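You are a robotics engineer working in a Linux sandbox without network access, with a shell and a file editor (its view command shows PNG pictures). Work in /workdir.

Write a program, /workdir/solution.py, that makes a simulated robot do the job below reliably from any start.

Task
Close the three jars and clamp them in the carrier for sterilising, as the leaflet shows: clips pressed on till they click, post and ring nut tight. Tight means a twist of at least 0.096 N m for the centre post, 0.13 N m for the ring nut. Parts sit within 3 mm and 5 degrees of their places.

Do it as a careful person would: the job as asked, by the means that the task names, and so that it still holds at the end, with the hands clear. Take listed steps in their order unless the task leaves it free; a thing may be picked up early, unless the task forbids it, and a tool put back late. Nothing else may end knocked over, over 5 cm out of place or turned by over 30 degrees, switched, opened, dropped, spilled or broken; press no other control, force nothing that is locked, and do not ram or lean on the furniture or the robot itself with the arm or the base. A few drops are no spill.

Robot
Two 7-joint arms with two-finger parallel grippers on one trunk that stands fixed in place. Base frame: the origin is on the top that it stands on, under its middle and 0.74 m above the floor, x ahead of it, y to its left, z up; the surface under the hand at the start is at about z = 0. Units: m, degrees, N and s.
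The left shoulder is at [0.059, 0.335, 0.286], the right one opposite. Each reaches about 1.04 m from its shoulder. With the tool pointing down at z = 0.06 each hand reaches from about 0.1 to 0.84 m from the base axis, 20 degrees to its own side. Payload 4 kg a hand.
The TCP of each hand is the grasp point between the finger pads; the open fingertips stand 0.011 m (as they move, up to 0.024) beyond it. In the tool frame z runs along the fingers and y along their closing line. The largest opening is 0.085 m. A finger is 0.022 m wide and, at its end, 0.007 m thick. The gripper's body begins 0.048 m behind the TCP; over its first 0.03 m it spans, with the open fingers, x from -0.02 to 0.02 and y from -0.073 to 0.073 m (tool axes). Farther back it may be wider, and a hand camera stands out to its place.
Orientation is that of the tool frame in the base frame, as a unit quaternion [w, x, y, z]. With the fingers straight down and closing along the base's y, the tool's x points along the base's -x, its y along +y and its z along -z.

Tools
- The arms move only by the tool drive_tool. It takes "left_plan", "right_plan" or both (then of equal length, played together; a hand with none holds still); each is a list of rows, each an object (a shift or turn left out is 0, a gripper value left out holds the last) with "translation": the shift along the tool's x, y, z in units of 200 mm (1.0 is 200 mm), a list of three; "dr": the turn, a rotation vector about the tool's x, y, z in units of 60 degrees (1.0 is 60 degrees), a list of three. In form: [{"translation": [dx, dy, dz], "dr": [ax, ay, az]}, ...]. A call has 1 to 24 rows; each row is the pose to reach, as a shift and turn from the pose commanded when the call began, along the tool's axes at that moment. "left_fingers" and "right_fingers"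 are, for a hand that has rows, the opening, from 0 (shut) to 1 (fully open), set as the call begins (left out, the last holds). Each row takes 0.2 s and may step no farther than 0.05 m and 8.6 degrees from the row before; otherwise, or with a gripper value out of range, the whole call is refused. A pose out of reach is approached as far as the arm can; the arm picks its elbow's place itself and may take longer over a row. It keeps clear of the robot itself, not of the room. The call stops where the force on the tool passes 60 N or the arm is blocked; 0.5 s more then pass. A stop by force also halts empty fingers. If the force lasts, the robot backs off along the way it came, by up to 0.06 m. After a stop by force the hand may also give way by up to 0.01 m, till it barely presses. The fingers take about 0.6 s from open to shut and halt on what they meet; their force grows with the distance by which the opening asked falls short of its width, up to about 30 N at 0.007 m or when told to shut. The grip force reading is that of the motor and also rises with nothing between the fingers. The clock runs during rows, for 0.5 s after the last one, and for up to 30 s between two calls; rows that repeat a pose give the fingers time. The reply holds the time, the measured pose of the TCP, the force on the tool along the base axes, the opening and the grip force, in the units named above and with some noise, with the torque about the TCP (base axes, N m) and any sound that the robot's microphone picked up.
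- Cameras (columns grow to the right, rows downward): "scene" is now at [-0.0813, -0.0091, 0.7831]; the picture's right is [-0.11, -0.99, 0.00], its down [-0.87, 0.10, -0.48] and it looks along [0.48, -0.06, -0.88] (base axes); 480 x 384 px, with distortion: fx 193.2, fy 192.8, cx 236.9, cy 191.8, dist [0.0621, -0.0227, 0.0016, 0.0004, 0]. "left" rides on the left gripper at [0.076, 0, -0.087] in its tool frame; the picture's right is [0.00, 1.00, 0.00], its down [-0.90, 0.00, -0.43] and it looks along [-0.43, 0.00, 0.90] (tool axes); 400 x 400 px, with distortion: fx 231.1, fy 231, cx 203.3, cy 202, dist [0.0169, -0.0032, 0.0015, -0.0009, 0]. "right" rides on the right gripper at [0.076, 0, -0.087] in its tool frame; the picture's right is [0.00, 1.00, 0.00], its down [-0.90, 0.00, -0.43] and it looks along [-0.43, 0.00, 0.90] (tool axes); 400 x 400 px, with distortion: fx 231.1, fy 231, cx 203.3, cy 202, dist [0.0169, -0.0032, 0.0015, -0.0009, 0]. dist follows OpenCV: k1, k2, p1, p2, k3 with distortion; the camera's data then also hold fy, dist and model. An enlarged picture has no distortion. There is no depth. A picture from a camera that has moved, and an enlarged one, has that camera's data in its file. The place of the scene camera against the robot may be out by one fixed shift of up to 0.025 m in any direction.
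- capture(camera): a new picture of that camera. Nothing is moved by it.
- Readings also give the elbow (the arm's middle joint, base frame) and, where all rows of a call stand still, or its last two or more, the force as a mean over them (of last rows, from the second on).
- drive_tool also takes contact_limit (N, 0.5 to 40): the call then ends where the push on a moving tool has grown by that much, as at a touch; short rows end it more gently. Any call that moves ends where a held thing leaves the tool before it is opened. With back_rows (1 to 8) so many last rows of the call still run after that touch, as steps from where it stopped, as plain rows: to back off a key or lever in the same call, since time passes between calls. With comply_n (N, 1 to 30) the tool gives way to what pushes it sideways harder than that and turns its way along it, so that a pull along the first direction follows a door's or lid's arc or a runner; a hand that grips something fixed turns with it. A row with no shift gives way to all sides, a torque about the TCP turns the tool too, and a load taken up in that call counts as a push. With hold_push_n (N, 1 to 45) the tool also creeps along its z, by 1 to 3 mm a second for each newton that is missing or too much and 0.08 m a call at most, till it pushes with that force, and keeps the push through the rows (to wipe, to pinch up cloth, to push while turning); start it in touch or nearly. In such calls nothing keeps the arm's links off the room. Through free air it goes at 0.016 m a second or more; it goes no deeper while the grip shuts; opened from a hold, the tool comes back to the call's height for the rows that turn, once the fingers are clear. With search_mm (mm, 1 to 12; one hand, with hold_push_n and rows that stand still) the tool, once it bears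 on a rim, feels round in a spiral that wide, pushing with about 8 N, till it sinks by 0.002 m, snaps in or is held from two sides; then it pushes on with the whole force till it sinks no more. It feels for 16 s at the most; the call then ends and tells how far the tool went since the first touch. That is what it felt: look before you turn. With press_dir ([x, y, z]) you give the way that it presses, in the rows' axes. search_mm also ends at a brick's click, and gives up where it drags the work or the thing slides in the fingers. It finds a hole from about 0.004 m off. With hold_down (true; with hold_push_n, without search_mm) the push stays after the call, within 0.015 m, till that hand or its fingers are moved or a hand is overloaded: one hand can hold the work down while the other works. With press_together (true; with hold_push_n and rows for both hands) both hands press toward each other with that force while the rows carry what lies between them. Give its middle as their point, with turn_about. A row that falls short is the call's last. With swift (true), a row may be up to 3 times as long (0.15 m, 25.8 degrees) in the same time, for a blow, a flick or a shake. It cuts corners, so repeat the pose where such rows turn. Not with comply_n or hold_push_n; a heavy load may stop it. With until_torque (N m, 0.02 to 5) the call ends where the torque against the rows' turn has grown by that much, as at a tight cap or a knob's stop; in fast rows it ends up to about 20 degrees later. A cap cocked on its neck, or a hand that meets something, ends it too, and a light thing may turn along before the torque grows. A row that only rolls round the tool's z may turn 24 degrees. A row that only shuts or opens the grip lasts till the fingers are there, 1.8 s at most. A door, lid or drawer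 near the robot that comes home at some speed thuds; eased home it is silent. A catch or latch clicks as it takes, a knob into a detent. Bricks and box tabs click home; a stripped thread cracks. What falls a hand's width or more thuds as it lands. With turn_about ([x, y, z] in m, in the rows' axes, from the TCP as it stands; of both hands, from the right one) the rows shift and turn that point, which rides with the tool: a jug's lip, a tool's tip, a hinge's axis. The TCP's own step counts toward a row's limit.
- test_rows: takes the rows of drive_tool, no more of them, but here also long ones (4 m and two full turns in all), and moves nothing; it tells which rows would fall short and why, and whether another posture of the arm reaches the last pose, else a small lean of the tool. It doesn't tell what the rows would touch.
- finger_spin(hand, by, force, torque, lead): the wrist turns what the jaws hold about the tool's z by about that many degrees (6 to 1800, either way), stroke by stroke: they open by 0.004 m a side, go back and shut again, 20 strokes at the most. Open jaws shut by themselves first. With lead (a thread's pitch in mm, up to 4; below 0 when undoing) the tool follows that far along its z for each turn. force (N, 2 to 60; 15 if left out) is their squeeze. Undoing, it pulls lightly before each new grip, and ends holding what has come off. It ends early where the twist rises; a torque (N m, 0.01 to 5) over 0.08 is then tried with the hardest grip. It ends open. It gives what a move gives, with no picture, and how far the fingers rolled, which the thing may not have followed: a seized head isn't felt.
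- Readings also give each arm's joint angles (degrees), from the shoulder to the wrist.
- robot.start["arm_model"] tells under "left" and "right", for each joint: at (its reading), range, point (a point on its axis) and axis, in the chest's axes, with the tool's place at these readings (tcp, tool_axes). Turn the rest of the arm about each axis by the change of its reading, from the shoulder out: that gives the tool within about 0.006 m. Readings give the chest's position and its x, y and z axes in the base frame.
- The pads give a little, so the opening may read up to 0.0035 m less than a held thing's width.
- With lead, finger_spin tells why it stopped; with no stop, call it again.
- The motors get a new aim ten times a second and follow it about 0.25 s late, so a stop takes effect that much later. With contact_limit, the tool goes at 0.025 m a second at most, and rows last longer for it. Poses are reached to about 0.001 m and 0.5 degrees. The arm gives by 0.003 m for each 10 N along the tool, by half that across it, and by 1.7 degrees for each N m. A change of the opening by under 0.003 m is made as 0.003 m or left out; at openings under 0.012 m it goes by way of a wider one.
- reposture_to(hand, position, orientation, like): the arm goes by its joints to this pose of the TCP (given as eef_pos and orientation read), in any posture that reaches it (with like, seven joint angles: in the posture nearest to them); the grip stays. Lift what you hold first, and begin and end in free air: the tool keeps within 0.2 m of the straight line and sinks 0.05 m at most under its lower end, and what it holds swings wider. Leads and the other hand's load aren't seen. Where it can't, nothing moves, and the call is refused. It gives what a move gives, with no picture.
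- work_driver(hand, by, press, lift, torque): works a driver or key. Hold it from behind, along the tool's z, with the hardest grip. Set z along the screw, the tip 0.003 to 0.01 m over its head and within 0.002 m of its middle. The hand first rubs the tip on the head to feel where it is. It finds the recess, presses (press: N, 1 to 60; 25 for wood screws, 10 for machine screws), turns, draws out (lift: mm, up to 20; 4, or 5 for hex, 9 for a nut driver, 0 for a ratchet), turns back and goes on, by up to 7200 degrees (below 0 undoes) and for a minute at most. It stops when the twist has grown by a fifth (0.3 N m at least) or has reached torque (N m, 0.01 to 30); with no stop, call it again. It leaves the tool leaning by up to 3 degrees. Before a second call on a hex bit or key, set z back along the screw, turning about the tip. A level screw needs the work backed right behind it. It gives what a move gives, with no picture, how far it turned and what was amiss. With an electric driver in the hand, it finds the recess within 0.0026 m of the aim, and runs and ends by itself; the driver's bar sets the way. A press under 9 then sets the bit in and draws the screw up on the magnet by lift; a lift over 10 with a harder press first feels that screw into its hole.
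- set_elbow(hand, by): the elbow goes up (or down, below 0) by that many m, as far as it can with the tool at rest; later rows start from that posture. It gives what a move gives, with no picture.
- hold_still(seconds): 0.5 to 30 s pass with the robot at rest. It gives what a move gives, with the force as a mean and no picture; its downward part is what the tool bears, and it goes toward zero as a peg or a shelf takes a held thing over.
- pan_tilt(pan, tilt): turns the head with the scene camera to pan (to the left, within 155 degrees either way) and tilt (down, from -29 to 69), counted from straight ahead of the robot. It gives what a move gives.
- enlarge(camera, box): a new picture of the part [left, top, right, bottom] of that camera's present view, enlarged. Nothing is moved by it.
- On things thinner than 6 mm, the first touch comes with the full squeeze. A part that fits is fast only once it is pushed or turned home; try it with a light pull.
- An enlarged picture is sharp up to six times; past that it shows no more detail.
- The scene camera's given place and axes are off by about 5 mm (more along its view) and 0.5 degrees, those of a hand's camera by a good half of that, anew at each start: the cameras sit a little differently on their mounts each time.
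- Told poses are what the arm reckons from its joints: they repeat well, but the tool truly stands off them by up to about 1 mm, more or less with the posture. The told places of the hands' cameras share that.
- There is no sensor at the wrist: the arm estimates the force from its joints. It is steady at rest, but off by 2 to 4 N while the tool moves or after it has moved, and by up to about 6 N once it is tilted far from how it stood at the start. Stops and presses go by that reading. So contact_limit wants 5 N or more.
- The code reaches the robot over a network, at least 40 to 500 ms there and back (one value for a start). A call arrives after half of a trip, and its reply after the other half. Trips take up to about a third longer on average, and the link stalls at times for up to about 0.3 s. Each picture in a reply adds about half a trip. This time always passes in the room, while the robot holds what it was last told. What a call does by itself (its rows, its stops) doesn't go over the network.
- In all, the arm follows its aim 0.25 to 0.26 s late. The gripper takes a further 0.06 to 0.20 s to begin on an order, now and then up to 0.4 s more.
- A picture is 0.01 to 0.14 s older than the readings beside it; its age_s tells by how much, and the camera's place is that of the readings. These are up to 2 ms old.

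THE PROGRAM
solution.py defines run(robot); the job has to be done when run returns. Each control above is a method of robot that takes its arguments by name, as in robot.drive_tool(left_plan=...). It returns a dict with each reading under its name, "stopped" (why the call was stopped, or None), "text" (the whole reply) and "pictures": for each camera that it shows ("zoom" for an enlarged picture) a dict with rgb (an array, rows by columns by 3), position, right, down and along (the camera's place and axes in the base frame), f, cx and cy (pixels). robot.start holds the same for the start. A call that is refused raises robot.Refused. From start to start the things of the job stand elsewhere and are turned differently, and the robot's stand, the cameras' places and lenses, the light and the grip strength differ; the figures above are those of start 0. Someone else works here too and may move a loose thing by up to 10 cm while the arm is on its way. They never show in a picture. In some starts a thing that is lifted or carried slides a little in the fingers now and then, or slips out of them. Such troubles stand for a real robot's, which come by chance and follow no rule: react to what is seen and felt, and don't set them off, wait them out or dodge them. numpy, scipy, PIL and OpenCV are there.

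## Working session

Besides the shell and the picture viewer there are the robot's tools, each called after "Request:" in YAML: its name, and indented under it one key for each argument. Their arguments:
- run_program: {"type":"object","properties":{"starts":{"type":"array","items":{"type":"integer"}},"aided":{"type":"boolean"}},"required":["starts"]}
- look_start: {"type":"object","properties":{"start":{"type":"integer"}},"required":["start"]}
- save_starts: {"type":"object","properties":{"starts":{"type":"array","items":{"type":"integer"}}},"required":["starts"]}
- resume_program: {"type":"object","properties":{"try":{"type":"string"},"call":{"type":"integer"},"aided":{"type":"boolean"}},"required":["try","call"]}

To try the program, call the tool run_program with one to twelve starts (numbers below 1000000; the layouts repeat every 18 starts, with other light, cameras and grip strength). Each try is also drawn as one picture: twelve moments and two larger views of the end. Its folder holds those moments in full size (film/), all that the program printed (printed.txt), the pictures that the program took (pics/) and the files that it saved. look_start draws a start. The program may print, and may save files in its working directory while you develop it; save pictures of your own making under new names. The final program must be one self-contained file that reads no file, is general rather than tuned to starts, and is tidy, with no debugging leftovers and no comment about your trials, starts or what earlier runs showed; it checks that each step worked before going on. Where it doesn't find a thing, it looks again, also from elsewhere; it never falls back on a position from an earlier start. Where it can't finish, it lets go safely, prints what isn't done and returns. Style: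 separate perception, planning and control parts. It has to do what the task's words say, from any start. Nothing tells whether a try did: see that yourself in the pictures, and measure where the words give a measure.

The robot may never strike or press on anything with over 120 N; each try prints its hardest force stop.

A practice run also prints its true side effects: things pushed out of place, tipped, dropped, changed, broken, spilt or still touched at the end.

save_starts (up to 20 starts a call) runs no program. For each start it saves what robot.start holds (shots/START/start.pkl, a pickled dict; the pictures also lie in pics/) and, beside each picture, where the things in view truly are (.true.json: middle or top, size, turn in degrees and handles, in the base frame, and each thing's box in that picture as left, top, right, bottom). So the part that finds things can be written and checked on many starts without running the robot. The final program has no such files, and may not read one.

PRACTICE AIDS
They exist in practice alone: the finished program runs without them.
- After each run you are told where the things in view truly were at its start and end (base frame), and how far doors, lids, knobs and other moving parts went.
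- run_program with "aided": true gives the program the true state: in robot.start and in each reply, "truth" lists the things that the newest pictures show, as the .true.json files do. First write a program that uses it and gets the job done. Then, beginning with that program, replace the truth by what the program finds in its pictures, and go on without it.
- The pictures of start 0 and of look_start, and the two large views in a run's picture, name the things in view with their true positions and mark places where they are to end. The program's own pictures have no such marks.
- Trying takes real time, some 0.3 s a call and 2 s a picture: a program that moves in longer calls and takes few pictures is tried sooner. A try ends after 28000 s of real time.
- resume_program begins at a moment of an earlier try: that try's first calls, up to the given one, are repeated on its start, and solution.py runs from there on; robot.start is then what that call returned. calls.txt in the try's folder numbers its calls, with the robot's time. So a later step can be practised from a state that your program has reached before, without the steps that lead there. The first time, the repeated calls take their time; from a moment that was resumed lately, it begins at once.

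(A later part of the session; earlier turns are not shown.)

```bash
cd /workdir && cat src/40_kin* src/42_space*
```

```text
# ======================================================================================
# Planning: the arm
# ======================================================================================

def skew(v):
    return np.cross(np.eye(3), v)


def about(axis, angles):
    """Rotation matrices about one axis, for an array of angles in radians."""
    k = skew(axis)
    return np.eye(3) + np.sin(angles)[..., None, None] * k + (1 - np.cos(angles))[..., None, None] * (k @ k)


class Kinematics:
    """One seven-joint arm. Postures are arrays (n, 7) of joint angles."""

    def __init__(self, model, chest):
        self.rest = np.array(model["at"])
        self.low, self.high = np.array(model["range"]).T
        self.points = carry(chest, model["point"])
        self.axes = unit(np.array(model["axis"]) @ chest[:3, :3].T)
        self.tool = chest @ frame(model["tcp"], *model["tool_axes"][1:])
        upright, points, axes = (part[0] for part in self.forward(np.zeros((1, 7))))
        self.upright = upright[:3, :3]
        self.signs = np.sign(axes.sum(1))
        self.shoulder = points[1]
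        self.lengths = norm(np.diff([points[1], points[3], points[5], upright[:3, 3]], axis=0))

    def forward(self, postures):
        """The tool's poses, and a point on each joint's axis with that axis."""
        angles = np.radians(postures - self.rest)
        rot, origin = np.tile(np.eye(3), (len(angles), 1, 1)), np.zeros((len(angles), 3))
        points, axes = [], []
        for joint, (point, axis) in enumerate(zip(self.points, self.axes)):
            points.append(rot @ point + origin)
            axes.append(rot @ axis)
            rot = rot @ about(axis, angles[:, joint])
            origin = points[-1] - rot @ point
        poses = np.tile(np.eye(4), (len(angles), 1, 1))
        poses[:, :3, :3], poses[:, :3, 3] = rot, origin
        return poses @ self.tool, np.stack(points, 1), np.stack(axes, 1)

    def nudge(self, postures, target):
        """The least joint motion towards a pose, and how far off the tool was before it."""
        tool, points, axes = self.forward(postures)
        spin = np.cross(tool[:, :3, :3], target[..., :3, :3], axis=-2).sum(-1) / 2
        error = np.c_[target[..., :3, 3] - tool[:, :3, 3], spin]
        levers = np.concatenate([np.cross(axes, tool[:, None, :3, 3] - points), axes], -1)
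        weights = np.linalg.solve(np.swapaxes(levers, 1, 2) @ levers + 2e-5 * np.eye(6), error[..., None])
        return postures + np.degrees(levers @ weights)[..., 0], norm(error)

    def follow(self, postures, path):
        """How the arm, from each posture, takes a path of poses: (n, rows, 7), and whether it can."""
        trace, able = [], np.ones(len(postures), bool)
        for target in path:
            before = postures
            for _ in range(3):
                postures, error = self.nudge(postures, target)
            able &= (error < 0.003) & (np.abs(postures - before).max(1) < 35)
            trace.append(postures)
        return np.stack(trace, 1), able

    def slack(self, postures):
        """The distance to the nearest joint stop."""
        return np.minimum(postures - self.low, self.high - postures).min(-1)

    def roll_room(self, posture, way):
        """How far the last joint can still turn the tool about its z, one way (1) or the other (-1)."""
        return self.high[6] - posture[6] if way * self.axes[6] @ self.tool[:3, 2] > 0 else posture[6] - self.low[6]

    def within_reach(self, poses):
        """Whether the elbow can bend and stretch far enough for each of a stack of poses."""
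        upper, fore, hand = self.lengths
        span = norm(poses[:, :3, 3] - hand * poses[:, :3, 2] - self.shoulder)
        bend = np.degrees(np.arccos(np.clip((span ** 2 - upper ** 2 - fore ** 2) / (2 * upper * fore), -1, 1)))
        return (bend > self.low[3] + 15) & (bend < self.high[3] - 7)

    def postures(self, target, swivel_step=12):
        """A spread of postures that reach a pose."""
        upper, fore, hand = self.lengths
        reach = target[:3, 3] - hand * target[:3, 2] - self.shoulder
        span = norm(reach)
        if not abs(upper - fore) < span < upper + fore:
            return np.zeros((0, 7))
        along = (span ** 2 + upper ** 2 - fore ** 2) / (2 * span)
        across = frame(self.shoulder, Z, reach)[:3, :2]
        swivel = np.radians(np.arange(-90, 91, swivel_step))
        elbow = along * unit(reach) + np.sqrt(upper ** 2 - along ** 2) * np.c_[np.sin(swivel), np.cos(swivel)] @ across.T
        found = []
        for shoulder_side, wrist_side in itertools.product((1, -1), repeat=2):
            rot, angles = np.tile(np.eye(3), (len(elbow), 1, 1)), []
            for link, side in ((elbow, shoulder_side), (reach - elbow, 1), (target[:3, 2], wrist_side)):
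                x, y, z = np.einsum("nji,nj->in", rot, np.broadcast_to(unit(link), elbow.shape))
                angles += [np.arctan2(side * y, side * x), side * np.arccos(np.clip(z, -1, 1))]
                rot = rot @ about(Z, angles[-2]) @ about(Y, angles[-1])
            rest = np.swapaxes(rot, 1, 2) @ target[:3, :3] @ self.upright.T
            angles.append(np.arctan2(rest[:, 1, 0], rest[:, 0, 0]))
            found.append(np.degrees(angles).T * self.signs)
        found = np.concatenate(found)
        found = found[self.slack(found) > -3]
        for _ in range(4):
            found, error = self.nudge(found, target)
        return found[(error < 0.001) & (self.slack(found) > 0)]



# ======================================================================================
# Planning: free space and routes
# ======================================================================================

FULL_OPENING = 0.085


def fingertip(opening):
    """How far the fingertips stand beyond the TCP; they swing forward as they close."""
    link = 57.15 * MM
    sine = opening / (2 * link) - 0.094
    return 11 * MM + link * (np.sqrt(1 - sine ** 2) - 0.759)


def hand_solids(opening):
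    """The gripper with its camera and wrist, in the tool frame."""
    half, tip = opening / 2 / MM, fingertip(opening) / MM
    solids = [block(*extents) for extents in (
        ((-25, 25), (-40, 40), (-48, -75)), ((-39, 39), (-42, 42), (-72, -300)), ((-60, 0), (-20, 20), (-80, -140)),
        ((50, 102), (-26, 26), (-76, -135)), ((0, 88), (-47, 47), (-130, -200)))]
    for side in (1, -1):
        solids += [block((-width, width), (side * inner, side * outer), zs) for width, inner, outer, zs in (
            (11, half, half + 7.5, (tip, tip - 38)), (8, half, half + 14, (tip - 4, tip - 34)),
            (15, half + 1, half + 34, (tip - 31, tip - 48)), (20, half + 2, max(half + 34, 60), (tip - 44, -60)),
            (20, 0, max(half + 34, 69), (-48, -105)))]
        knuckle, root = np.array([[0, side * (half + 7.5), tip - 44.5], [0, side * 13.2, -77.5]]) * MM
        solids.append(block((-19.5, 19.5), (-6, 6), (-5, 57), frame(knuckle, Y, root - knuckle)))
    return solids


def towel_solid(board):
    return Box((-0.305, 0), (-0.415, -0.45), (0.42, 0.75), board)


def booth_solids(board):
    """The furniture round the work board, whose frame lies on the table under the board's middle."""
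    leaflet = board @ shift(0.155, 0, 0) @ turn(Y, 36)
    return [Box((-0.21, 0.45), (-0.388, -0.42), (0, 1.0), board),  # side wall
            Box((-0.21, -0.16), (-0.372, -0.425), (0, 1.0), board),  # its front post
            Box((-0.64, 0), (-0.405, -0.455), (0.705, 0.765), board),  # towel rail
            Box((-0.64, -0.58), (-0.41, -0.45), (0.71, 1.5), board),  # its stay
            Box((0.35, 0.45), (-0.44, 0.65), (0, 1.0), board),  # back wall
            Box((0.29, 0.45), (0.53, 0.66), (0, 1.0), board),  # its left post
            Box((0.29, 0.45), (-0.36, -0.44), (0, 1.0), board),  # its right post
            Box((-0.30, 0.45), (-0.46, 0.65), (0.96, 1.1), board),  # roof
            Box((0, 0.2), (-0.39, 0.075), (0, 0.34), leaflet),
            Box((0.01, 0.26), (0.37, 0.62), (0, 0.08), board)]  # cloth


MAST = [Box((-0.15, 0.07), (-0.055, 0.055), (0, 0.06)), Box((-0.2, 0.04), (-0.04, 0.04), (0, 0.9)),
        Box((-0.28, -0.02), (-0.12, 0.12), (0.72, 1.0))]


class Load:
    """What a hand is like as it moves: its opening, and the part in it with its pose in the tool frame.

    origin is where the part was taken from, and seen is the hold as the hand's camera makes it out.
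    """

    def __init__(self, opening, part=None, hold=None, origin=None, seen=None):
        self.opening, self.part, self.hold, self.origin, self.seen = opening, part, hold, origin, seen
        self.solids = hand_solids(opening)
        self.corners = np.concatenate([solid.corners() for solid in self.solids])
        self.cargo = carry(hold, part.kind.outline) if part else np.zeros((0, 3))

    def lowest(self, tools):
        """The height of the lowest point of hand and cargo at each of a stack of tool poses."""
        return (tools[:, 2, :3] @ np.r_[self.corners, self.cargo].T).min(1) + tools[:, 2, 3]


@functools.cache
def empty_hand(opening):
    return Load(opening)


class Workspace:
    """Everything that an arm has to keep clear of."""

    LINK_BALLS = [(1, 3, share, 0.058) for share in (0.25, 0.45, 0.65, 0.85)] + [(1, 3, 1.0, 0.072)] \
        + [(3, 5, share, 0.052) for share in (0.25, 0.5, 0.75)] + [(3, 5, 1.0, 0.06), (5, 6, 0.5, 0.047), (5, 6, 1.0, 0.044)]
    HAND_BALLS = [(0, 0, -0.1, 0.055), (0, 0, -0.02, 0.055), (0, 0.04, -0.06, 0.04), (0, -0.04, -0.06, 0.04),
                  (0.08, 0, -0.11, 0.055)]

    def __init__(self, arms, board):
        self.arms, self.parts = arms, []
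        self.columns = [Cylinder(radius, heights, pose=shift(arm.kinematics.shoulder))
                        for arm in arms for radius, heights in ((49, (-300, -70)), (66, (-70, 55)))]
        self.furnish(board)

    def furnish(self, board):
        self.board, self.towel = board, towel_solid(board)
        self.furniture = MAST + booth_solids(board)
        self.ground = [Box((-1.2, 1.2), (-1.4, 1.4), (-1, 0)), Box(*BOARD.extents, board)]

    def settled(self, kind, pose):
        """A measured pose, made level and set on the ground where it is nearly so."""
        middle, axis = carry(pose, kind.middle), max(pose[:3, :3].T, key=lambda axis: abs(axis[2]))
        axis = axis * np.sign(axis[2])
        if 0.01 < angle_between(axis, Z) < 2 and (kind.period or abs(pose[2, 2]) > 0.9):
            pose = turned_about(pose, middle, np.cross(axis, Z), angle_between(axis, Z))
        height = nearest(self.ground, carry(pose, kind.surface)).min()
        if kind is SEAL and height > STICK_HEIGHT / 2:
            height -= STICK_HEIGHT
        return shift(0, 0, -height) @ pose if abs(height) < 3 * MM else pose

    def solids(self, without=()):
        return [solid for part in self.standing(without) for solid in part.placed(part.kind.solids)]

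    def landing(self, kind, pose):
        """Where a part would land that fell straight down from a pose."""
        solids = self.ground + self.solids()
        while (room := nearest(solids, carry(pose, kind.outline)).min()) > 1 * MM:
            pose = shift(0, 0, -room) @ pose
        return pose

    def furniture_room(self, points, radii=0.0):
        """The clearance from the furniture. The towel yields, so brushing it counts as tight but not as blocked."""
        towel = self.towel.distance(points) - radii
        towel = np.where(towel < 0.01, 0.005 + 0.005 * np.exp(np.minimum(towel - 0.01, 0) / 0.02), towel)
        return np.minimum(nearest(self.furniture, points) - radii, towel)

    def balls(self, arm, postures):
        """The tool's poses, and spheres that cover the arm's links and then its hand."""
        tool, points, _ = arm.kinematics.forward(postures)
        links = [points[:, a] + share * (points[:, b] - points[:, a]) for a, b, share, _ in self.LINK_BALLS]
        hand = np.array(self.HAND_BALLS)
        centres = np.concatenate([np.stack(links, 1), carry(tool, hand[:, :3])], 1)
        return tool, centres, np.r_[[ball[3] for ball in self.LINK_BALLS], hand[:, 3]]

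    def arm_room(self, arm, postures):
        """The clearance of the arm's links from the furniture and the parts, and of all of it from the robot.

        A resting arm sets out only after the other has gone to rest, so that is where it has to expect it.
        """
        _, centres, radii = self.balls(arm, postures)
        count = len(self.LINK_BALLS)
        solids = self.ground + [part.bounds() for part in self.standing()]
        room = np.min([(nearest(solids, centres[:, :count]) - radii[:count]).min(1),
                       self.furniture_room(centres[:, :count], radii[:count]).min(1),
                       (nearest(self.columns, centres[:, 7:]) - radii[7:]).min(1)], axis=0)
        for other in self.arms:
            if other is not arm:
                posture = other.rest_posture if arm.resting else other.posture
                spacing = norm(centres[:, :, None] - self.balls(other, posture[None])[1][0])
                room = np.minimum(room, (spacing - radii - radii[:, None]).min((1, 2)) - 0.02)
        own = norm(centres[:, count:, None] - centres[:, None, :4]) - radii[:4] - radii[count:, None]
        return np.minimum(room, own.min((1, 2)))

    def clutter(self):
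        """The height to which loose parts may reach. They can be anywhere, so the hands cross the table above it."""
        fitted = [part.kind for part in self.parts if part.fitted or part.held]
        return BOARD_TOP + max([kind.extents[2, 1] for kind in STOCK if fitted.count(kind) < STOCK[kind]], default=0)

    def standing(self, without=()):
        return [part for part in self.parts if not (part.held or part.lost or part in without)]

    def loose(self, *kinds):
        return [part for part in self.standing() if part.kind in kinds and not part.fitted]

    def hand_room(self, tools, load, without=()):
        """The clearance of the hand alone at each of a stack of tool poses; the ground and what is fitted need less."""
        corners = carry(tools, load.corners)
        room = np.minimum(self.furniture_room(corners) - 2 * MM, nearest(self.ground, corners) + 2 * MM).min(1)
        for part in self.standing(without):
            kind, local = part.kind, inverse(tools) @ part.pose
            near = np.flatnonzero(nearest(load.solids, carry(local, kind.middle)) < kind.radius + 0.03)
            for points in (kind.outline, kind.surface):
                if len(near):
                    distance = nearest(load.solids, carry(local[near], points)).min(1)
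                    room[near] = np.minimum(room[near], distance + 1.5 * MM * part.fitted)
                    near = near[(distance > 0) & (distance < 0.01 + 0.12 * kind.radius)]
        return np.minimum(room, 0.03)

    def cargo_room(self, tools, load):
        if not load.part:
            return np.full(len(tools), np.inf)
        points = carry(tools, load.cargo)
        return np.minimum(nearest(self.ground + self.solids(), points), self.furniture_room(points)).min(1)

    def room(self, arm, postures, load, floor=-1.0):
        tools = arm.kinematics.forward(postures)[0]
        return np.min([self.arm_room(arm, postures), self.hand_room(tools, load), self.cargo_room(tools, load),
                       load.lowest(tools) - floor], axis=0)


def keeps_clear(room, margin):
    """Whether a way keeps a margin. It may begin or end with less, if it gets no worse than there."""
    if room.min() >= margin:
        return True
    tight = np.flatnonzero(room < margin)
    lead = tight[tight == np.arange(len(tight))]
    tail = tight[tight == len(room) - len(tight) + np.arange(len(tight))]
    return (len(np.union1d(lead, tail)) == len(tight)
            and all(room[run].min() > min(room[end], room[-1]) - 2 * MM for run, end in ((lead, 0), (tail, -1)) if len(run)))


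def easiest(stances, start):
    """The least cost of getting from a posture into one of some stances, and that stance."""
    postures, costs = stances
    costs = costs + np.abs(postures - start).max(1)
    return (costs.min(), postures[costs.argmin()]) if len(costs) else (np.inf, None)


class Router:
    """Finds ways for one arm. A route is a list of ("rows", poses) and ("joints", posture)."""

    MARGIN = 0.012
    SWING_MARGIN = 0.018
    WEIGHTS = np.array([1, 1, 0.8, 0.8, 0.4, 0.4, 0.1])
    SLACK = 7
    LIFTS = np.array([0, 0.03, 0.06, 0.1, 0.14, 0.2])

    def __init__(self, arm, space):
        self.arm, self.space, self.kinematics = arm, space, arm.kinematics
        self.random, self.refused = np.random.default_rng(0), []

    def able_for(self, postures, legs):
        """The cost of starting the short straight legs of a job from each posture; infinite if it fails."""
        if not len(postures):
            return np.zeros(0)
        trace, able = self.kinematics.follow(postures, polyline([legs[0], *legs], step=0.03))
        room = self.space.arm_room(self.arm, trace.reshape(-1, 7)).reshape(trace.shape[:2]).min(1)
        slack = self.kinematics.slack(trace).min(1)
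        cost = 3 * np.maximum(0, 25 - slack) + 3000 * np.maximum(0, 0.035 - room) + 100 * (postures[:, 5] < -10)
        return np.where(able & (slack > self.SLACK) & (room > 0.005), cost, np.inf)

    def stances(self, pose):
        """A few postures that reach a pose with some room to spare, and what each of them costs."""
        postures = self.kinematics.postures(pose, swivel_step=18)
        if not len(postures):
            return postures, np.zeros(0)
        slack, room = self.kinematics.slack(postures), self.space.arm_room(self.arm, postures)
        costs = 3 * np.maximum(0, 25 - slack) + 3000 * np.maximum(0, 0.035 - room) + 100 * (postures[:, 5] < -10)
        good = (slack > self.SLACK + 1) & (room > 0.006)
        return postures[good], costs[good]

    @staticmethod
    def raised(pose, height):
        return shift(0, 0, max(0, height - pose[2, 3])) @ pose

    def straight(self, start, path, load):
        """The posture in which a path of poses ends, or None if it is not free."""
        trace, able = self.kinematics.follow(start[None], path)
        trace = np.r_[start[None], trace[0]]
        slack = self.kinematics.slack(trace)
        if not able[0] or slack.min() < min(self.SLACK, slack[0] - 0.5):
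            return None
        share = np.array([0, 1 / 3, 2 / 3])[:, None]
        fine = np.r_[(trace[:-1, None] + share * np.diff(trace, axis=0)[:, None]).reshape(-1, 7), trace[-1:]]
        return trace[-1] if keeps_clear(self.space.room(self.arm, fine, load), self.MARGIN) else None

    def by_rows(self, legs, load):
        here, goal = self.arm.aim, legs[0]
        lowest = min(here[2, 3], goal[2, 3])
        if norm(here[:2, 3] - goal[:2, 3]) > 0.05:
            across = line(here, goal)
            lowest = max(lowest, self.space.clutter() + self.MARGIN + (across[:, 2, 3] - load.lowest(across)).max())
        options = []
        for extra, height in itertools.product((0, -1, 1), lowest + self.LIFTS):
            top, over = self.raised(here, height), self.raised(goal, height)
            rise = line(here, top) if height > here[2, 3] else []
            fall = line(over, goal) if height > goal[2, 3] else []
            options.append(np.array([*rise, *line(top, over, extra_turns=extra), *fall]))
        for path in sorted(options, key=lambda path: len(path) + 100 * path[:, 2, 3].max()):
            end = self.straight(self.arm.posture, path, load) if len(path) < 70 else None
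            if end is not None and self.able_for(end[None], legs)[0] < 110:
                return [("rows", path)]
        return None

    def swing_room(self, a, b, load):
        """Postures on the way of a joint move, and the clearance in each."""
        postures = np.linspace(a, b, int(np.abs(b - a).max() / 3) + 2)
        room = self.space.room(self.arm, postures, load, self.space.clutter())
        for posture in self.refused:
            room[np.abs(postures - posture).max(1) < 10] = 0
        return postures, room

    def swing_is_free(self, a, b, load):
        return keeps_clear(self.swing_room(a, b, load)[1], self.SWING_MARGIN)

    def swings(self, start, goal, load, patience):
        """Postures that lead from start to goal by free joint moves (two random trees that meet)."""
        if self.swing_is_free(start, goal, load):
            return [goal]
        trees = [[[start]], [[goal]]]
        for attempt in range(patience):
            aim = start + self.random.uniform() * (goal - start) + self.random.normal(0, min(30 + attempt, 80), 7)
            aim = np.clip(aim, self.kinematics.low + 10, self.kinematics.high - 10)
            ends = []
            for tree in trees[::1 if attempt % 2 else -1]:
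                way = min(tree, key=lambda way: norm((way[-1] - aim) * self.WEIGHTS))
                reached = self.free_stretch(way[-1], aim, load)
                if reached is None:
                    break
                tree.append(way + [reached])
                ends.append(aim := reached)
            if len(ends) == 2 and np.allclose(*ends):
                return self.shortened(trees[0][-1] + trees[1][-1][-2::-1], load)
        return None

    def free_stretch(self, a, b, load):
        """The farthest posture on the way from a to b that a free joint move reaches, if it is worth the move."""
        postures, room = self.swing_room(a, b, load)
        tight = np.flatnonzero(room < min(room[0] - 0.5 * MM, self.SWING_MARGIN))
        good = np.flatnonzero(room[:tight[0] if len(tight) else None] > self.SWING_MARGIN + 2 * MM)
        return postures[good[-1]] if len(good) and good[-1] > 2 else None

    def shortened(self, postures, load):
        for _ in range(8 * len(postures)):
            first, last = np.sort(self.random.uniform(0, len(postures) - 1, 2))
            i, j = int(first), int(last)
            a = postures[i] + (first - i) * (postures[i + 1] - postures[i])
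            b = postures[j] + (last - j) * (postures[j + 1] - postures[j])
            if j - i > 1 and self.swing_room(a, b, load)[1].min() > self.SWING_MARGIN:
                postures = postures[:i + 1] + [a, b] + postures[j + 1:]
        kept = [0]
        while kept[-1] < len(postures) - 1:
            kept.append(next((j for j in range(len(postures) - 1, kept[-1] + 1, -1)
                              if self.swing_is_free(postures[kept[-1]], postures[j], load)), kept[-1] + 1))
        return [postures[index] for index in kept[1:]]

    def by_joints(self, legs, load, patience=40):
        start, route = self.arm.posture, []
        if self.arm.aim[2, 3] < 0.23:
            path = line(self.arm.aim, self.raised(self.arm.aim, 0.25))
            end = self.straight(start, path, load)
            if end is not None:
                start, route = end, [("rows", path)]
        for lift in (0.25, 0.0):
            above = self.raised(legs[0], lift)
            descent = line(above, legs[0])
            postures = self.kinematics.postures(above)
            cost = self.able_for(postures, [above, *legs]) + np.abs(postures - start).max(1)
            for index in np.argsort(cost)[:4]:
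                if np.isfinite(cost[index]) and self.straight(postures[index], descent, load) is not None:
                    swings = self.swings(start, postures[index], load, patience)
                    if swings:
                        return route + [("joints", posture) for posture in swings] + [("rows", descent)]
        return None

    def route(self, legs, load, patience=40):
        """A way to the first of some poses, arriving in a posture that can go on through the others."""
        return self.by_rows(legs, load) or self.by_joints(legs, load, patience)
```

```bash
cd /workdir && cat src/44_views* src/46_grips* src/48_moves*
```

```text
# ======================================================================================
# Planning: views
# ======================================================================================

def slanted(azimuth, tilt):
    """The direction that leans from the vertical by tilt, towards azimuth."""
    return np.cos(np.radians(tilt)) * Z + np.sin(np.radians(tilt)) * heading(azimuth)


DIRECTIONS = np.array([Z] + [slanted(azimuth, tilt) for tilt, step in ((14, 45), (28, 30), (42, 30))
                             for azimuth in range(0, 360, step)])


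def from_above(directions):
    return 5 * angle_between(directions, Z)


def apart_from(used):
    """A cost of viewing directions that prefers those far from the ones already used."""
    def cost(directions):
        return 7 * np.maximum(0, 48 - angle_between(directions[:, None], np.array(used)).min(1))
    return cost if len(used) else from_above


def view_poses(arm, target, radius, height, direction_cost=from_above, yaws=range(0, 360, 30)):
    """Tool poses from which the camera, a height above a ball, sees it clear of the fingers, the best first."""
    half = np.degrees(np.arctan(radius / height))
    aims = [turn(X, -up) @ turn(Y, -aside) @ inverse(arm.camera.mount)
            for up in {min(25, 39 - half), max(half - 5, 0)} for aside in ((0, 17, -17) if half < 20 else (0,))]
    space = arm.router.space
    others = [solid for part in space.standing() if norm(part.middle() - target) > 0.03
              for solid in part.placed(part.kind.solids)]
    rim = target + 0.5 * radius * np.array([X, Y, -X, -Y, 0 * Z])
    blocked = [hidden(rim, target + height / direction[2] * direction, others, 0.2).mean() for direction in DIRECTIONS]
    poses, costs = [], []
    for direction, cost in zip(DIRECTIONS, direction_cost(DIRECTIONS) + 200 * np.array(blocked)):
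        for yaw in yaws:
            poses += [frame(target + height / direction[2] * direction, heading(yaw), -direction) @ aim for aim in aims]
            costs += [cost] * len(aims)
    poses = np.array(poses)
    costs = np.array(costs) + 1.5 * np.maximum(0, angle_between(poses[:, :3, 2], -Z) - 20)
    turns = np.degrees(Rotation.from_matrix(poses[:, :3, :3] @ arm.aim[:3, :3].T).magnitude())
    order = np.argsort(costs + 0.7 * turns + 100 * norm(poses[:, :3, 3] - arm.aim[:3, 3]))
    order = order[arm.kinematics.within_reach(poses[order]) & (arm.load.lowest(poses[order]) > space.clutter() + 0.015)]
    for batch in np.array_split(order, len(order) // 30 + 1):
        batch = batch[space.hand_room(poses[batch], arm.load) > 0.02] if len(batch) else batch
        efforts = np.array([easiest(arm.router.stances(pose), arm.posture)[0] for pose in poses[batch]])
        ranked = np.argsort(0.7 * efforts + costs[batch])[:3]
        yield from (poses[batch[index]] for index in ranked if np.isfinite(efforts[index]))


# ======================================================================================
# Planning: grips
# ======================================================================================

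DOWN = np.diag([-1.0, 1, -1, 1])
BACK_OFF = 0.045


def backed_off(tool, distance=BACK_OFF):
    return tool @ shift(0, 0, -distance)


def lifted(pose, height):
    return shift(0, 0, height) @ pose


def pitch(tools):
    return angle_between(tools[..., :3, 2], -Z)


class Grip:
    """A way to hold a kind of part: the tool's pose in the part's frame, and the width between the pads.

    seats tells whether the part can be fitted to its place with this grip.
    """

    def __init__(self, fingertips, width, seats, cost):
        self.pose, self.width, self.seats, self.cost = backed_off(fingertips, fingertip(width)), width, seats, cost
        self.opening = min(width + 12 * MM, FULL_OPENING)


def grip_family(width, tips, turns=range(0, 360, 15), axes=np.eye(4), seats=False, cost=0):
    """Grips from above some axes, closing along their y and turned about their z.

    Each tip gives the tool's lean towards x and the x and z of the fingertips; lengths are in millimetres.
    """
    return [Grip(axes @ turn(Z, angle) @ shift(x * MM, 0, z * MM) @ turn(Y, lean) @ DOWN, width * MM, seats, cost)
            for angle in turns for lean, x, z in tips]


def both_ways(*tips):
    return [(side * lean, side * x, z) for lean, x, z in tips for side in ((1, -1) if lean else (1,))]


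def leg_pinches():
    """Grips on one leg of a clip, from its edge or its tip; they get it out of a corner."""
    tips = [(lean, 11 * np.cos(np.radians(lean)) - 22.5, 11 * np.sin(np.radians(lean)) - 5.5) for lean in range(0, 91, 15)]
    tips += [(-15, -9, -2.7), (-30, -6, 0)]
    return [grip for leg, side, flip in itertools.product((1, -1), repeat=3) for grip in grip_family(
        3.6, [(flip * lean, flip * x, z) for lean, x, z in tips], (90 - 90 * flip,),
        frame(leg * 32.2 * MM * X, -side * X, side * Y), cost=150)]


ALONG_X, ALONG_Y = (90, 270), (0, 180)
GRIPS = {
    POST: grip_family(18, [(0, 0, 70)], seats=True) + grip_family(18, [(35, 1, 66), (45, 0, 66), (55, -1, 66), (90, -7, 55)]),
    JAR: grip_family(62, [(0, 0, 58)], seats=True) + grip_family(62, both_ways((15, 0, 59)), seats=True, cost=40)
    + grip_family(55, [(40, 0, 20), (47, -3, 22), (55, -5, 26)] + both_ways((70, -8, 30), (90, -8, 36), (110, -8, 40))),
    SEAL: grip_family(10, [(0, 44.5, -4), (-15, 45.1, -1.2), (-25, 45.5, 0.6), (-35, 45.5, 2.5)], (0,), seats=True)
    + grip_family(10, [(0, -44.5, -4), (15, -45.1, -1.2), (25, -45.5, 0.6), (35, -45.5, 2.5)], (180,), seats=True, cost=60)
    + grip_family(10, [(0, 42.5, 0.7), (-15, 42.8, 3.5), (-25, 43, 5.3)], (0,), seats=True, cost=400),
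    LID: grip_family(61.4, [(0, 0, 2.5)], seats=True)
    + grip_family(61.4, both_ways((15, -3, 5), (25, -4, 6.7), (35, -5, 8.5), (45, -5.5, 10)), seats=True, cost=60),
    CLIP: grip_family(18, [(0, 0, 28.8)], ALONG_X, seats=True)
    + grip_family(68, both_ways((35, 3.5, 12), (45, 2.3, 12), (55, 0.8, 13), (70, -1.7, 16), (90, -5.5, 15), (110, -1.7, 16)), ALONG_X)
    + grip_family(18, both_ways((35, 3.5, 32.3), (45, 2.3, 34.8), (90, -5.5, 40.5)), ALONG_X, cost=40)
    + grip_family(14, both_ways((0, 0, 20), (15, 0, 21), (30, 0, 22), (45, 0, 22)), ALONG_Y)
    + [grip for side in (1, -1) for grip in grip_family(
        14, both_ways((0, 0, -5.5), (15, 0, -2.7), (28, 0, -0.4)), ALONG_Y, shift(0, 0, 33 * MM) @ turn(X, side * 90))]
    + leg_pinches(),
    HOLDER: grip_family(28, both_ways((0, 0, 5.5), (15, 0, 8.2)), seats=True),
    NUT: grip_family(6.4, [(0, 0, 19)], ALONG_Y, seats=True) + grip_family(6.4, both_ways((25, 0, 32)), ALONG_Y)
    + grip_family(27.8, both_ways((75, -3, 7.5), (90, -6, 7), (105, -4, 6)), range(0, 360, 10)),
}
SAFE_LEANS = {NUT: (0, 12, 22), JAR: (0, 10)}


# ======================================================================================
# Planning: the assembly and the moves that build it
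# ======================================================================================

ANY_YAW = range(0, 360, 15)
MAX_PITCH, MAX_SLOPE = 60, 32
GRIP_ROOM = 2.5 * MM


class Seat:
    """The place of one part: an offset from its base, and the yaws it may have, in the carrier's axes.

    rise is the height above that place at which the part comes clear of it. Lengths are given in millimetres.
    """

    def __init__(self, kind, carrier, base, offset, rise, yaws=ANY_YAW):
        self.kind, self.carrier, self.base, self.yaws = kind, carrier, base, yaws
        self.offset, self.rise, self.part = np.array(offset) * MM, rise * MM, None

    def support(self):
        return self.base.part if self.base else self.carrier

    def poses(self):
        origin = frame(self.support().pose[:3, 3], self.carrier.pose[:3, 1], Z) @ shift(self.offset)
        return np.array([origin @ turn(Z, yaw) for yaw in self.yaws])

    def nearest_pose(self, pose):
        """The pose on the seat that is turned most like a given one."""
        if self.yaws is ANY_YAW:
            return frame(self.poses()[0, :3, 3], pose[:3, 1], Z)
        return min(self.poses(), key=lambda goal: gap(pose, goal)[1])


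def assembly(carrier):
    """The seats, in the order of the leaflet."""
    post = Seat(POST, carrier, None, (0, 0, 14.3), 14.7)
    jars = [Seat(JAR, carrier, None, ring[:3, 3] / MM + 8.7 * Z, 14) for ring in RING_PLACES]
    holder = Seat(HOLDER, carrier, post, (0, 0, 97), 27.3, (0, 120, 240))
    return [post, *jars,
            *(Seat(SEAL, carrier, jar, (0, 0, 70.5), 9.5, [bearing(jar.offset)]) for jar in jars),
            *(Seat(LID, carrier, jar, (0, 0, 73), 7) for jar in jars),
            *(Seat(CLIP, carrier, jar, (0, 0, 63), 25, (30, 210)) for jar in jars),
            holder, Seat(NUT, carrier, holder, (0, 0, 16.2), 11.1)]


def way_in(kind, goal):
    """The poses through which a part comes to its seat, to be let go in the last of them.

    A seal fits too closely to go on level. With its far side tipped up, its inner edge by the tab is
    hooked against the jar's neck; that leaves all the play to the far side, which is then rolled down.
    """
    if kind is not SEAL:
        return [goal]
    return [goal @ shift((23.1 + outward) * MM, 0, height * MM) @ turn(Y, lean) @ shift(-23.1 * MM, 0, 0)
            for outward, height, lean in ((3.5, 13.5, 12), (3.5, 4, 12), (-2.3, 3.2, 12), (-2.3, 1.3, 0))]


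def resting_on(kind, attitude, spot):
    """The pose in which a kind, turned as given, has its middle over a spot and touches that spot's level."""
    pose = shift(spot) @ attitude @ shift(-kind.middle)
    return lifted(pose, spot[2] - carry(pose, kind.hull)[:, 2].min())


def spun_level(part):
    """A part's pose, where it is round spun about its axis till its y is level."""
    if part.kind.period or part.tilt() < 3:
        return part.pose
    return frame(part.pose[:3, 3], np.cross(Z, part.pose[:3, 2]), part.pose[:3, 2])


class Move:
    """An arm takes a part with a grip and sets it down at one of the goals: on its seat, or else on the board."""

    def __init__(self, arm, part, grip, goals, cost, seats=False):
        self.arm, self.part, self.grip, self.goals, self.cost, self.seats = arm, part, grip, goals, cost, seats


class Planner:
    """Finds the next move that brings a part nearer to its seat. It rates no more than PATIENCE poses for each way."""

    PATIENCE = 2500
    SPOTS = np.r_[grid(ticks(-0.125, 0.125, 0.05), (-0.27, -0.23, -0.19, -0.15, 0.15, 0.19, 0.23), (BOARD_TOP,)),
                  grid((-0.115,), (-0.1, -0.05, 0, 0.05, 0.1), (BOARD_TOP,))]

    def __init__(self, space):
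        self.space, self.failed, self.rated, self.patience = space, [], {}, self.PATIENCE

    def usable(self, arm, tools):
        """Whether the hand points far enough down, closes nearly level and is within reach."""
        level = np.abs(tools[:, 2, 1]) < np.sin(np.radians(MAX_SLOPE))
        return (pitch(tools) < MAX_PITCH) & level & arm.kinematics.within_reach(tools)

    def grip_room(self, part, grip, tool):
        """The least clearance of the hand as it closes, lifts and comes in."""
        room = self.space.hand_room(np.array([tool, lifted(tool, 0.02)]), empty_hand(grip.width), [part]).min()
        if room < GRIP_ROOM:
            return room
        way = np.array([backed_off(tool, back) for back in (0, 0.015, 0.03, BACK_OFF)])
        return min(room, self.space.hand_room(way, empty_hand(grip.opening), [part]).min())

    def rate(self, arm, part, grip, tool):
        """The hand's clearance with a grip at a pose, and the arm's stances for it."""
        key = arm, part, grip.width, *np.round(tool[:3].ravel(), 4)
        if key not in self.rated:
            room = self.grip_room(part, grip, tool)
            self.rated[key] = room, arm.router.stances(tool) if room > GRIP_ROOM else (np.zeros((0, 7)), np.zeros(0))
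            self.patience -= 1
        return self.rated[key]

    def holds(self, arm, part, grips, poses, costs, posture):
        """Ways to hold a part in some poses, each with its grip: (cost, index, posture), the likelier first."""
        tools = poses @ np.array([grip.pose for grip in grips])
        costs = costs + 0.5 * pitch(tools) + 300 * np.abs(tools[:, 2, 1])
        turns = Rotation.from_matrix(tools[:, :3, :3] @ arm.kinematics.forward(posture[None])[0][0, :3, :3].T).magnitude()
        order = np.argsort(costs + 0.3 * np.degrees(turns))
        self.patience -= 0.5
        for index in itertools.takewhile(lambda _: self.patience > 0, order[self.usable(arm, tools)[order]]):
            room, stances = self.rate(arm, part, grips[index], tools[index])
            effort, taken = easiest(stances, posture)
            if np.isfinite(effort):
                yield costs[index] + 15000 * max(0, 0.009 - room) + 0.7 * effort, index, taken

    def picks(self, arm, part, grips):
        """The grips with which an arm can take a part: (cost, grip, posture), in batches with the best first."""
        part.pose = spun_level(part)
        costs = np.array([grip.cost + 300 * self.failed.count((arm, part, grip)) for grip in grips])
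        holds = self.holds(arm, part, grips, part.pose, costs, arm.posture)
        while batch := sorted(itertools.islice(holds, 16), key=lambda hold: hold[0]):
            yield from ((cost, grips[index], posture) for cost, index, posture in batch)

    def places(self, arm, part, grip, goals, posture):
        """Goals at which a part so held can be set down: (cost, goal), the best first."""
        holds = self.holds(arm, part, [grip] * len(goals), goals, 3 * angle_between(goals[:, :3, 2], Z), posture)
        return [(cost, goals[index]) for cost, index, _ in sorted(itertools.islice(holds, 12), key=lambda hold: hold[0])]

    def best_move(self, arm, part, grips, goals, seats=False):
        moves = []
        for cost, grip, posture in self.picks(arm, part, grips):
            places = self.places(arm, part, grip, goals, posture)
            if places:
                moves.append(Move(arm, part, grip, [goal for _, goal in places], cost + places[0][0], seats))
            if len(moves) == 3:
                break
        return min(moves, key=lambda move: move.cost, default=None)

    def spots(self, arm, part, count=3):
        """Free places on the board where an arm works at ease."""
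        spots = carry(self.space.board, self.SPOTS)
        room = nearest(self.space.solids([part]), spots + 0.01 * Z)
        room = np.minimum(room, self.space.furniture_room(spots) - 0.04) - part.kind.radius
        free = (room > 0.012) & (norm((spots - arm.kinematics.shoulder)[:, :2]) > 0.3)
        order = np.argsort(norm(self.SPOTS - (0.01, 0.2 * arm.sign, 0)) - 6 * np.minimum(room, 0.04))
        return spots[order[free[order]][:count]]

    def seating(self, arm, part, seat):
        return self.best_move(arm, part, [grip for grip in GRIPS[part.kind] if grip.seats], seat.poses(), seats=True)

    def relocation(self, arm, part, attitudes, leads_on):
        """A move to a spot on the board, in one of some attitudes, from which the part can be taken further."""
        goals = [resting_on(part.kind, attitude, spot) for spot in self.spots(arm, part) for attitude in attitudes]
        move = self.best_move(arm, part, GRIPS[part.kind], np.array(goals)) if goals else None
        if not move:
            return None
        pose = part.pose
        move.goals = list(itertools.islice(filter(leads_on, move.goals), 3))
        part.pose = pose
        return move if move.goals else None

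    def standing_up(self, arm, part, seat):
        """A move that leaves a part standing, or leaning so little that it comes to stand."""
        def leads_on(goal):
            part.pose = frame(np.r_[goal[:2, 3], BOARD_TOP], goal[:3, 1], Z)
            return self.seating(arm, part, seat)

        return self.relocation(arm, part, [
            turn(Z, yaw) @ turn(heading(way), lean) for lean in SAFE_LEANS.get(part.kind, (0,))
            for way in range(0, 360, 30 if lean else 360) for yaw in range(0, 360, 30)], leads_on)

    def laying_aside(self, arm, part, seat):
        """A move that leaves a part lying flat, or else as it lies now, but so that it can be stood up next."""
        def leads_on(goal):
            part.pose = goal
            return self.standing_up(arm, part, seat)

        rests = [rest * (side, side, 1) for rest in part.kind.rests[1:2] for side in (1, -1) if abs(rest[2]) < 0.5]
        for ups in (rests, [part.pose[2, :3]]):
            attitudes = [turn(Z, yaw) @ inverse(frame(np.zeros(3), np.cross(up, Z + 0.1 * X), up))
                         for up in ups for yaw in range(0, 360, 30)]
            if move := self.relocation(arm, part, attitudes, leads_on):
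                return move
        return None

    def next_move(self, seat, arms_for):
        """The simplest move for any of the loose parts that belong on a seat; one that lies on the carrier goes first."""
        self.rated.clear()
        parts = self.space.loose(seat.kind)
        parts = [part for part in parts if norm((part.middle() - seat.carrier.middle())[:2]) < CARRIER.radius] or parts
        for choice, way in itertools.product((0, 1), (self.seating, self.standing_up, self.laying_aside)):
            moves = []
            for part in parts:
                self.patience = self.PATIENCE
                moves.append(way(arms_for(part.middle())[choice], part, seat))
            if any(moves):
                return min(filter(None, moves), key=lambda move: move.cost)
        raise Unreachable(f"no {seat.kind.name} can be reached")
```

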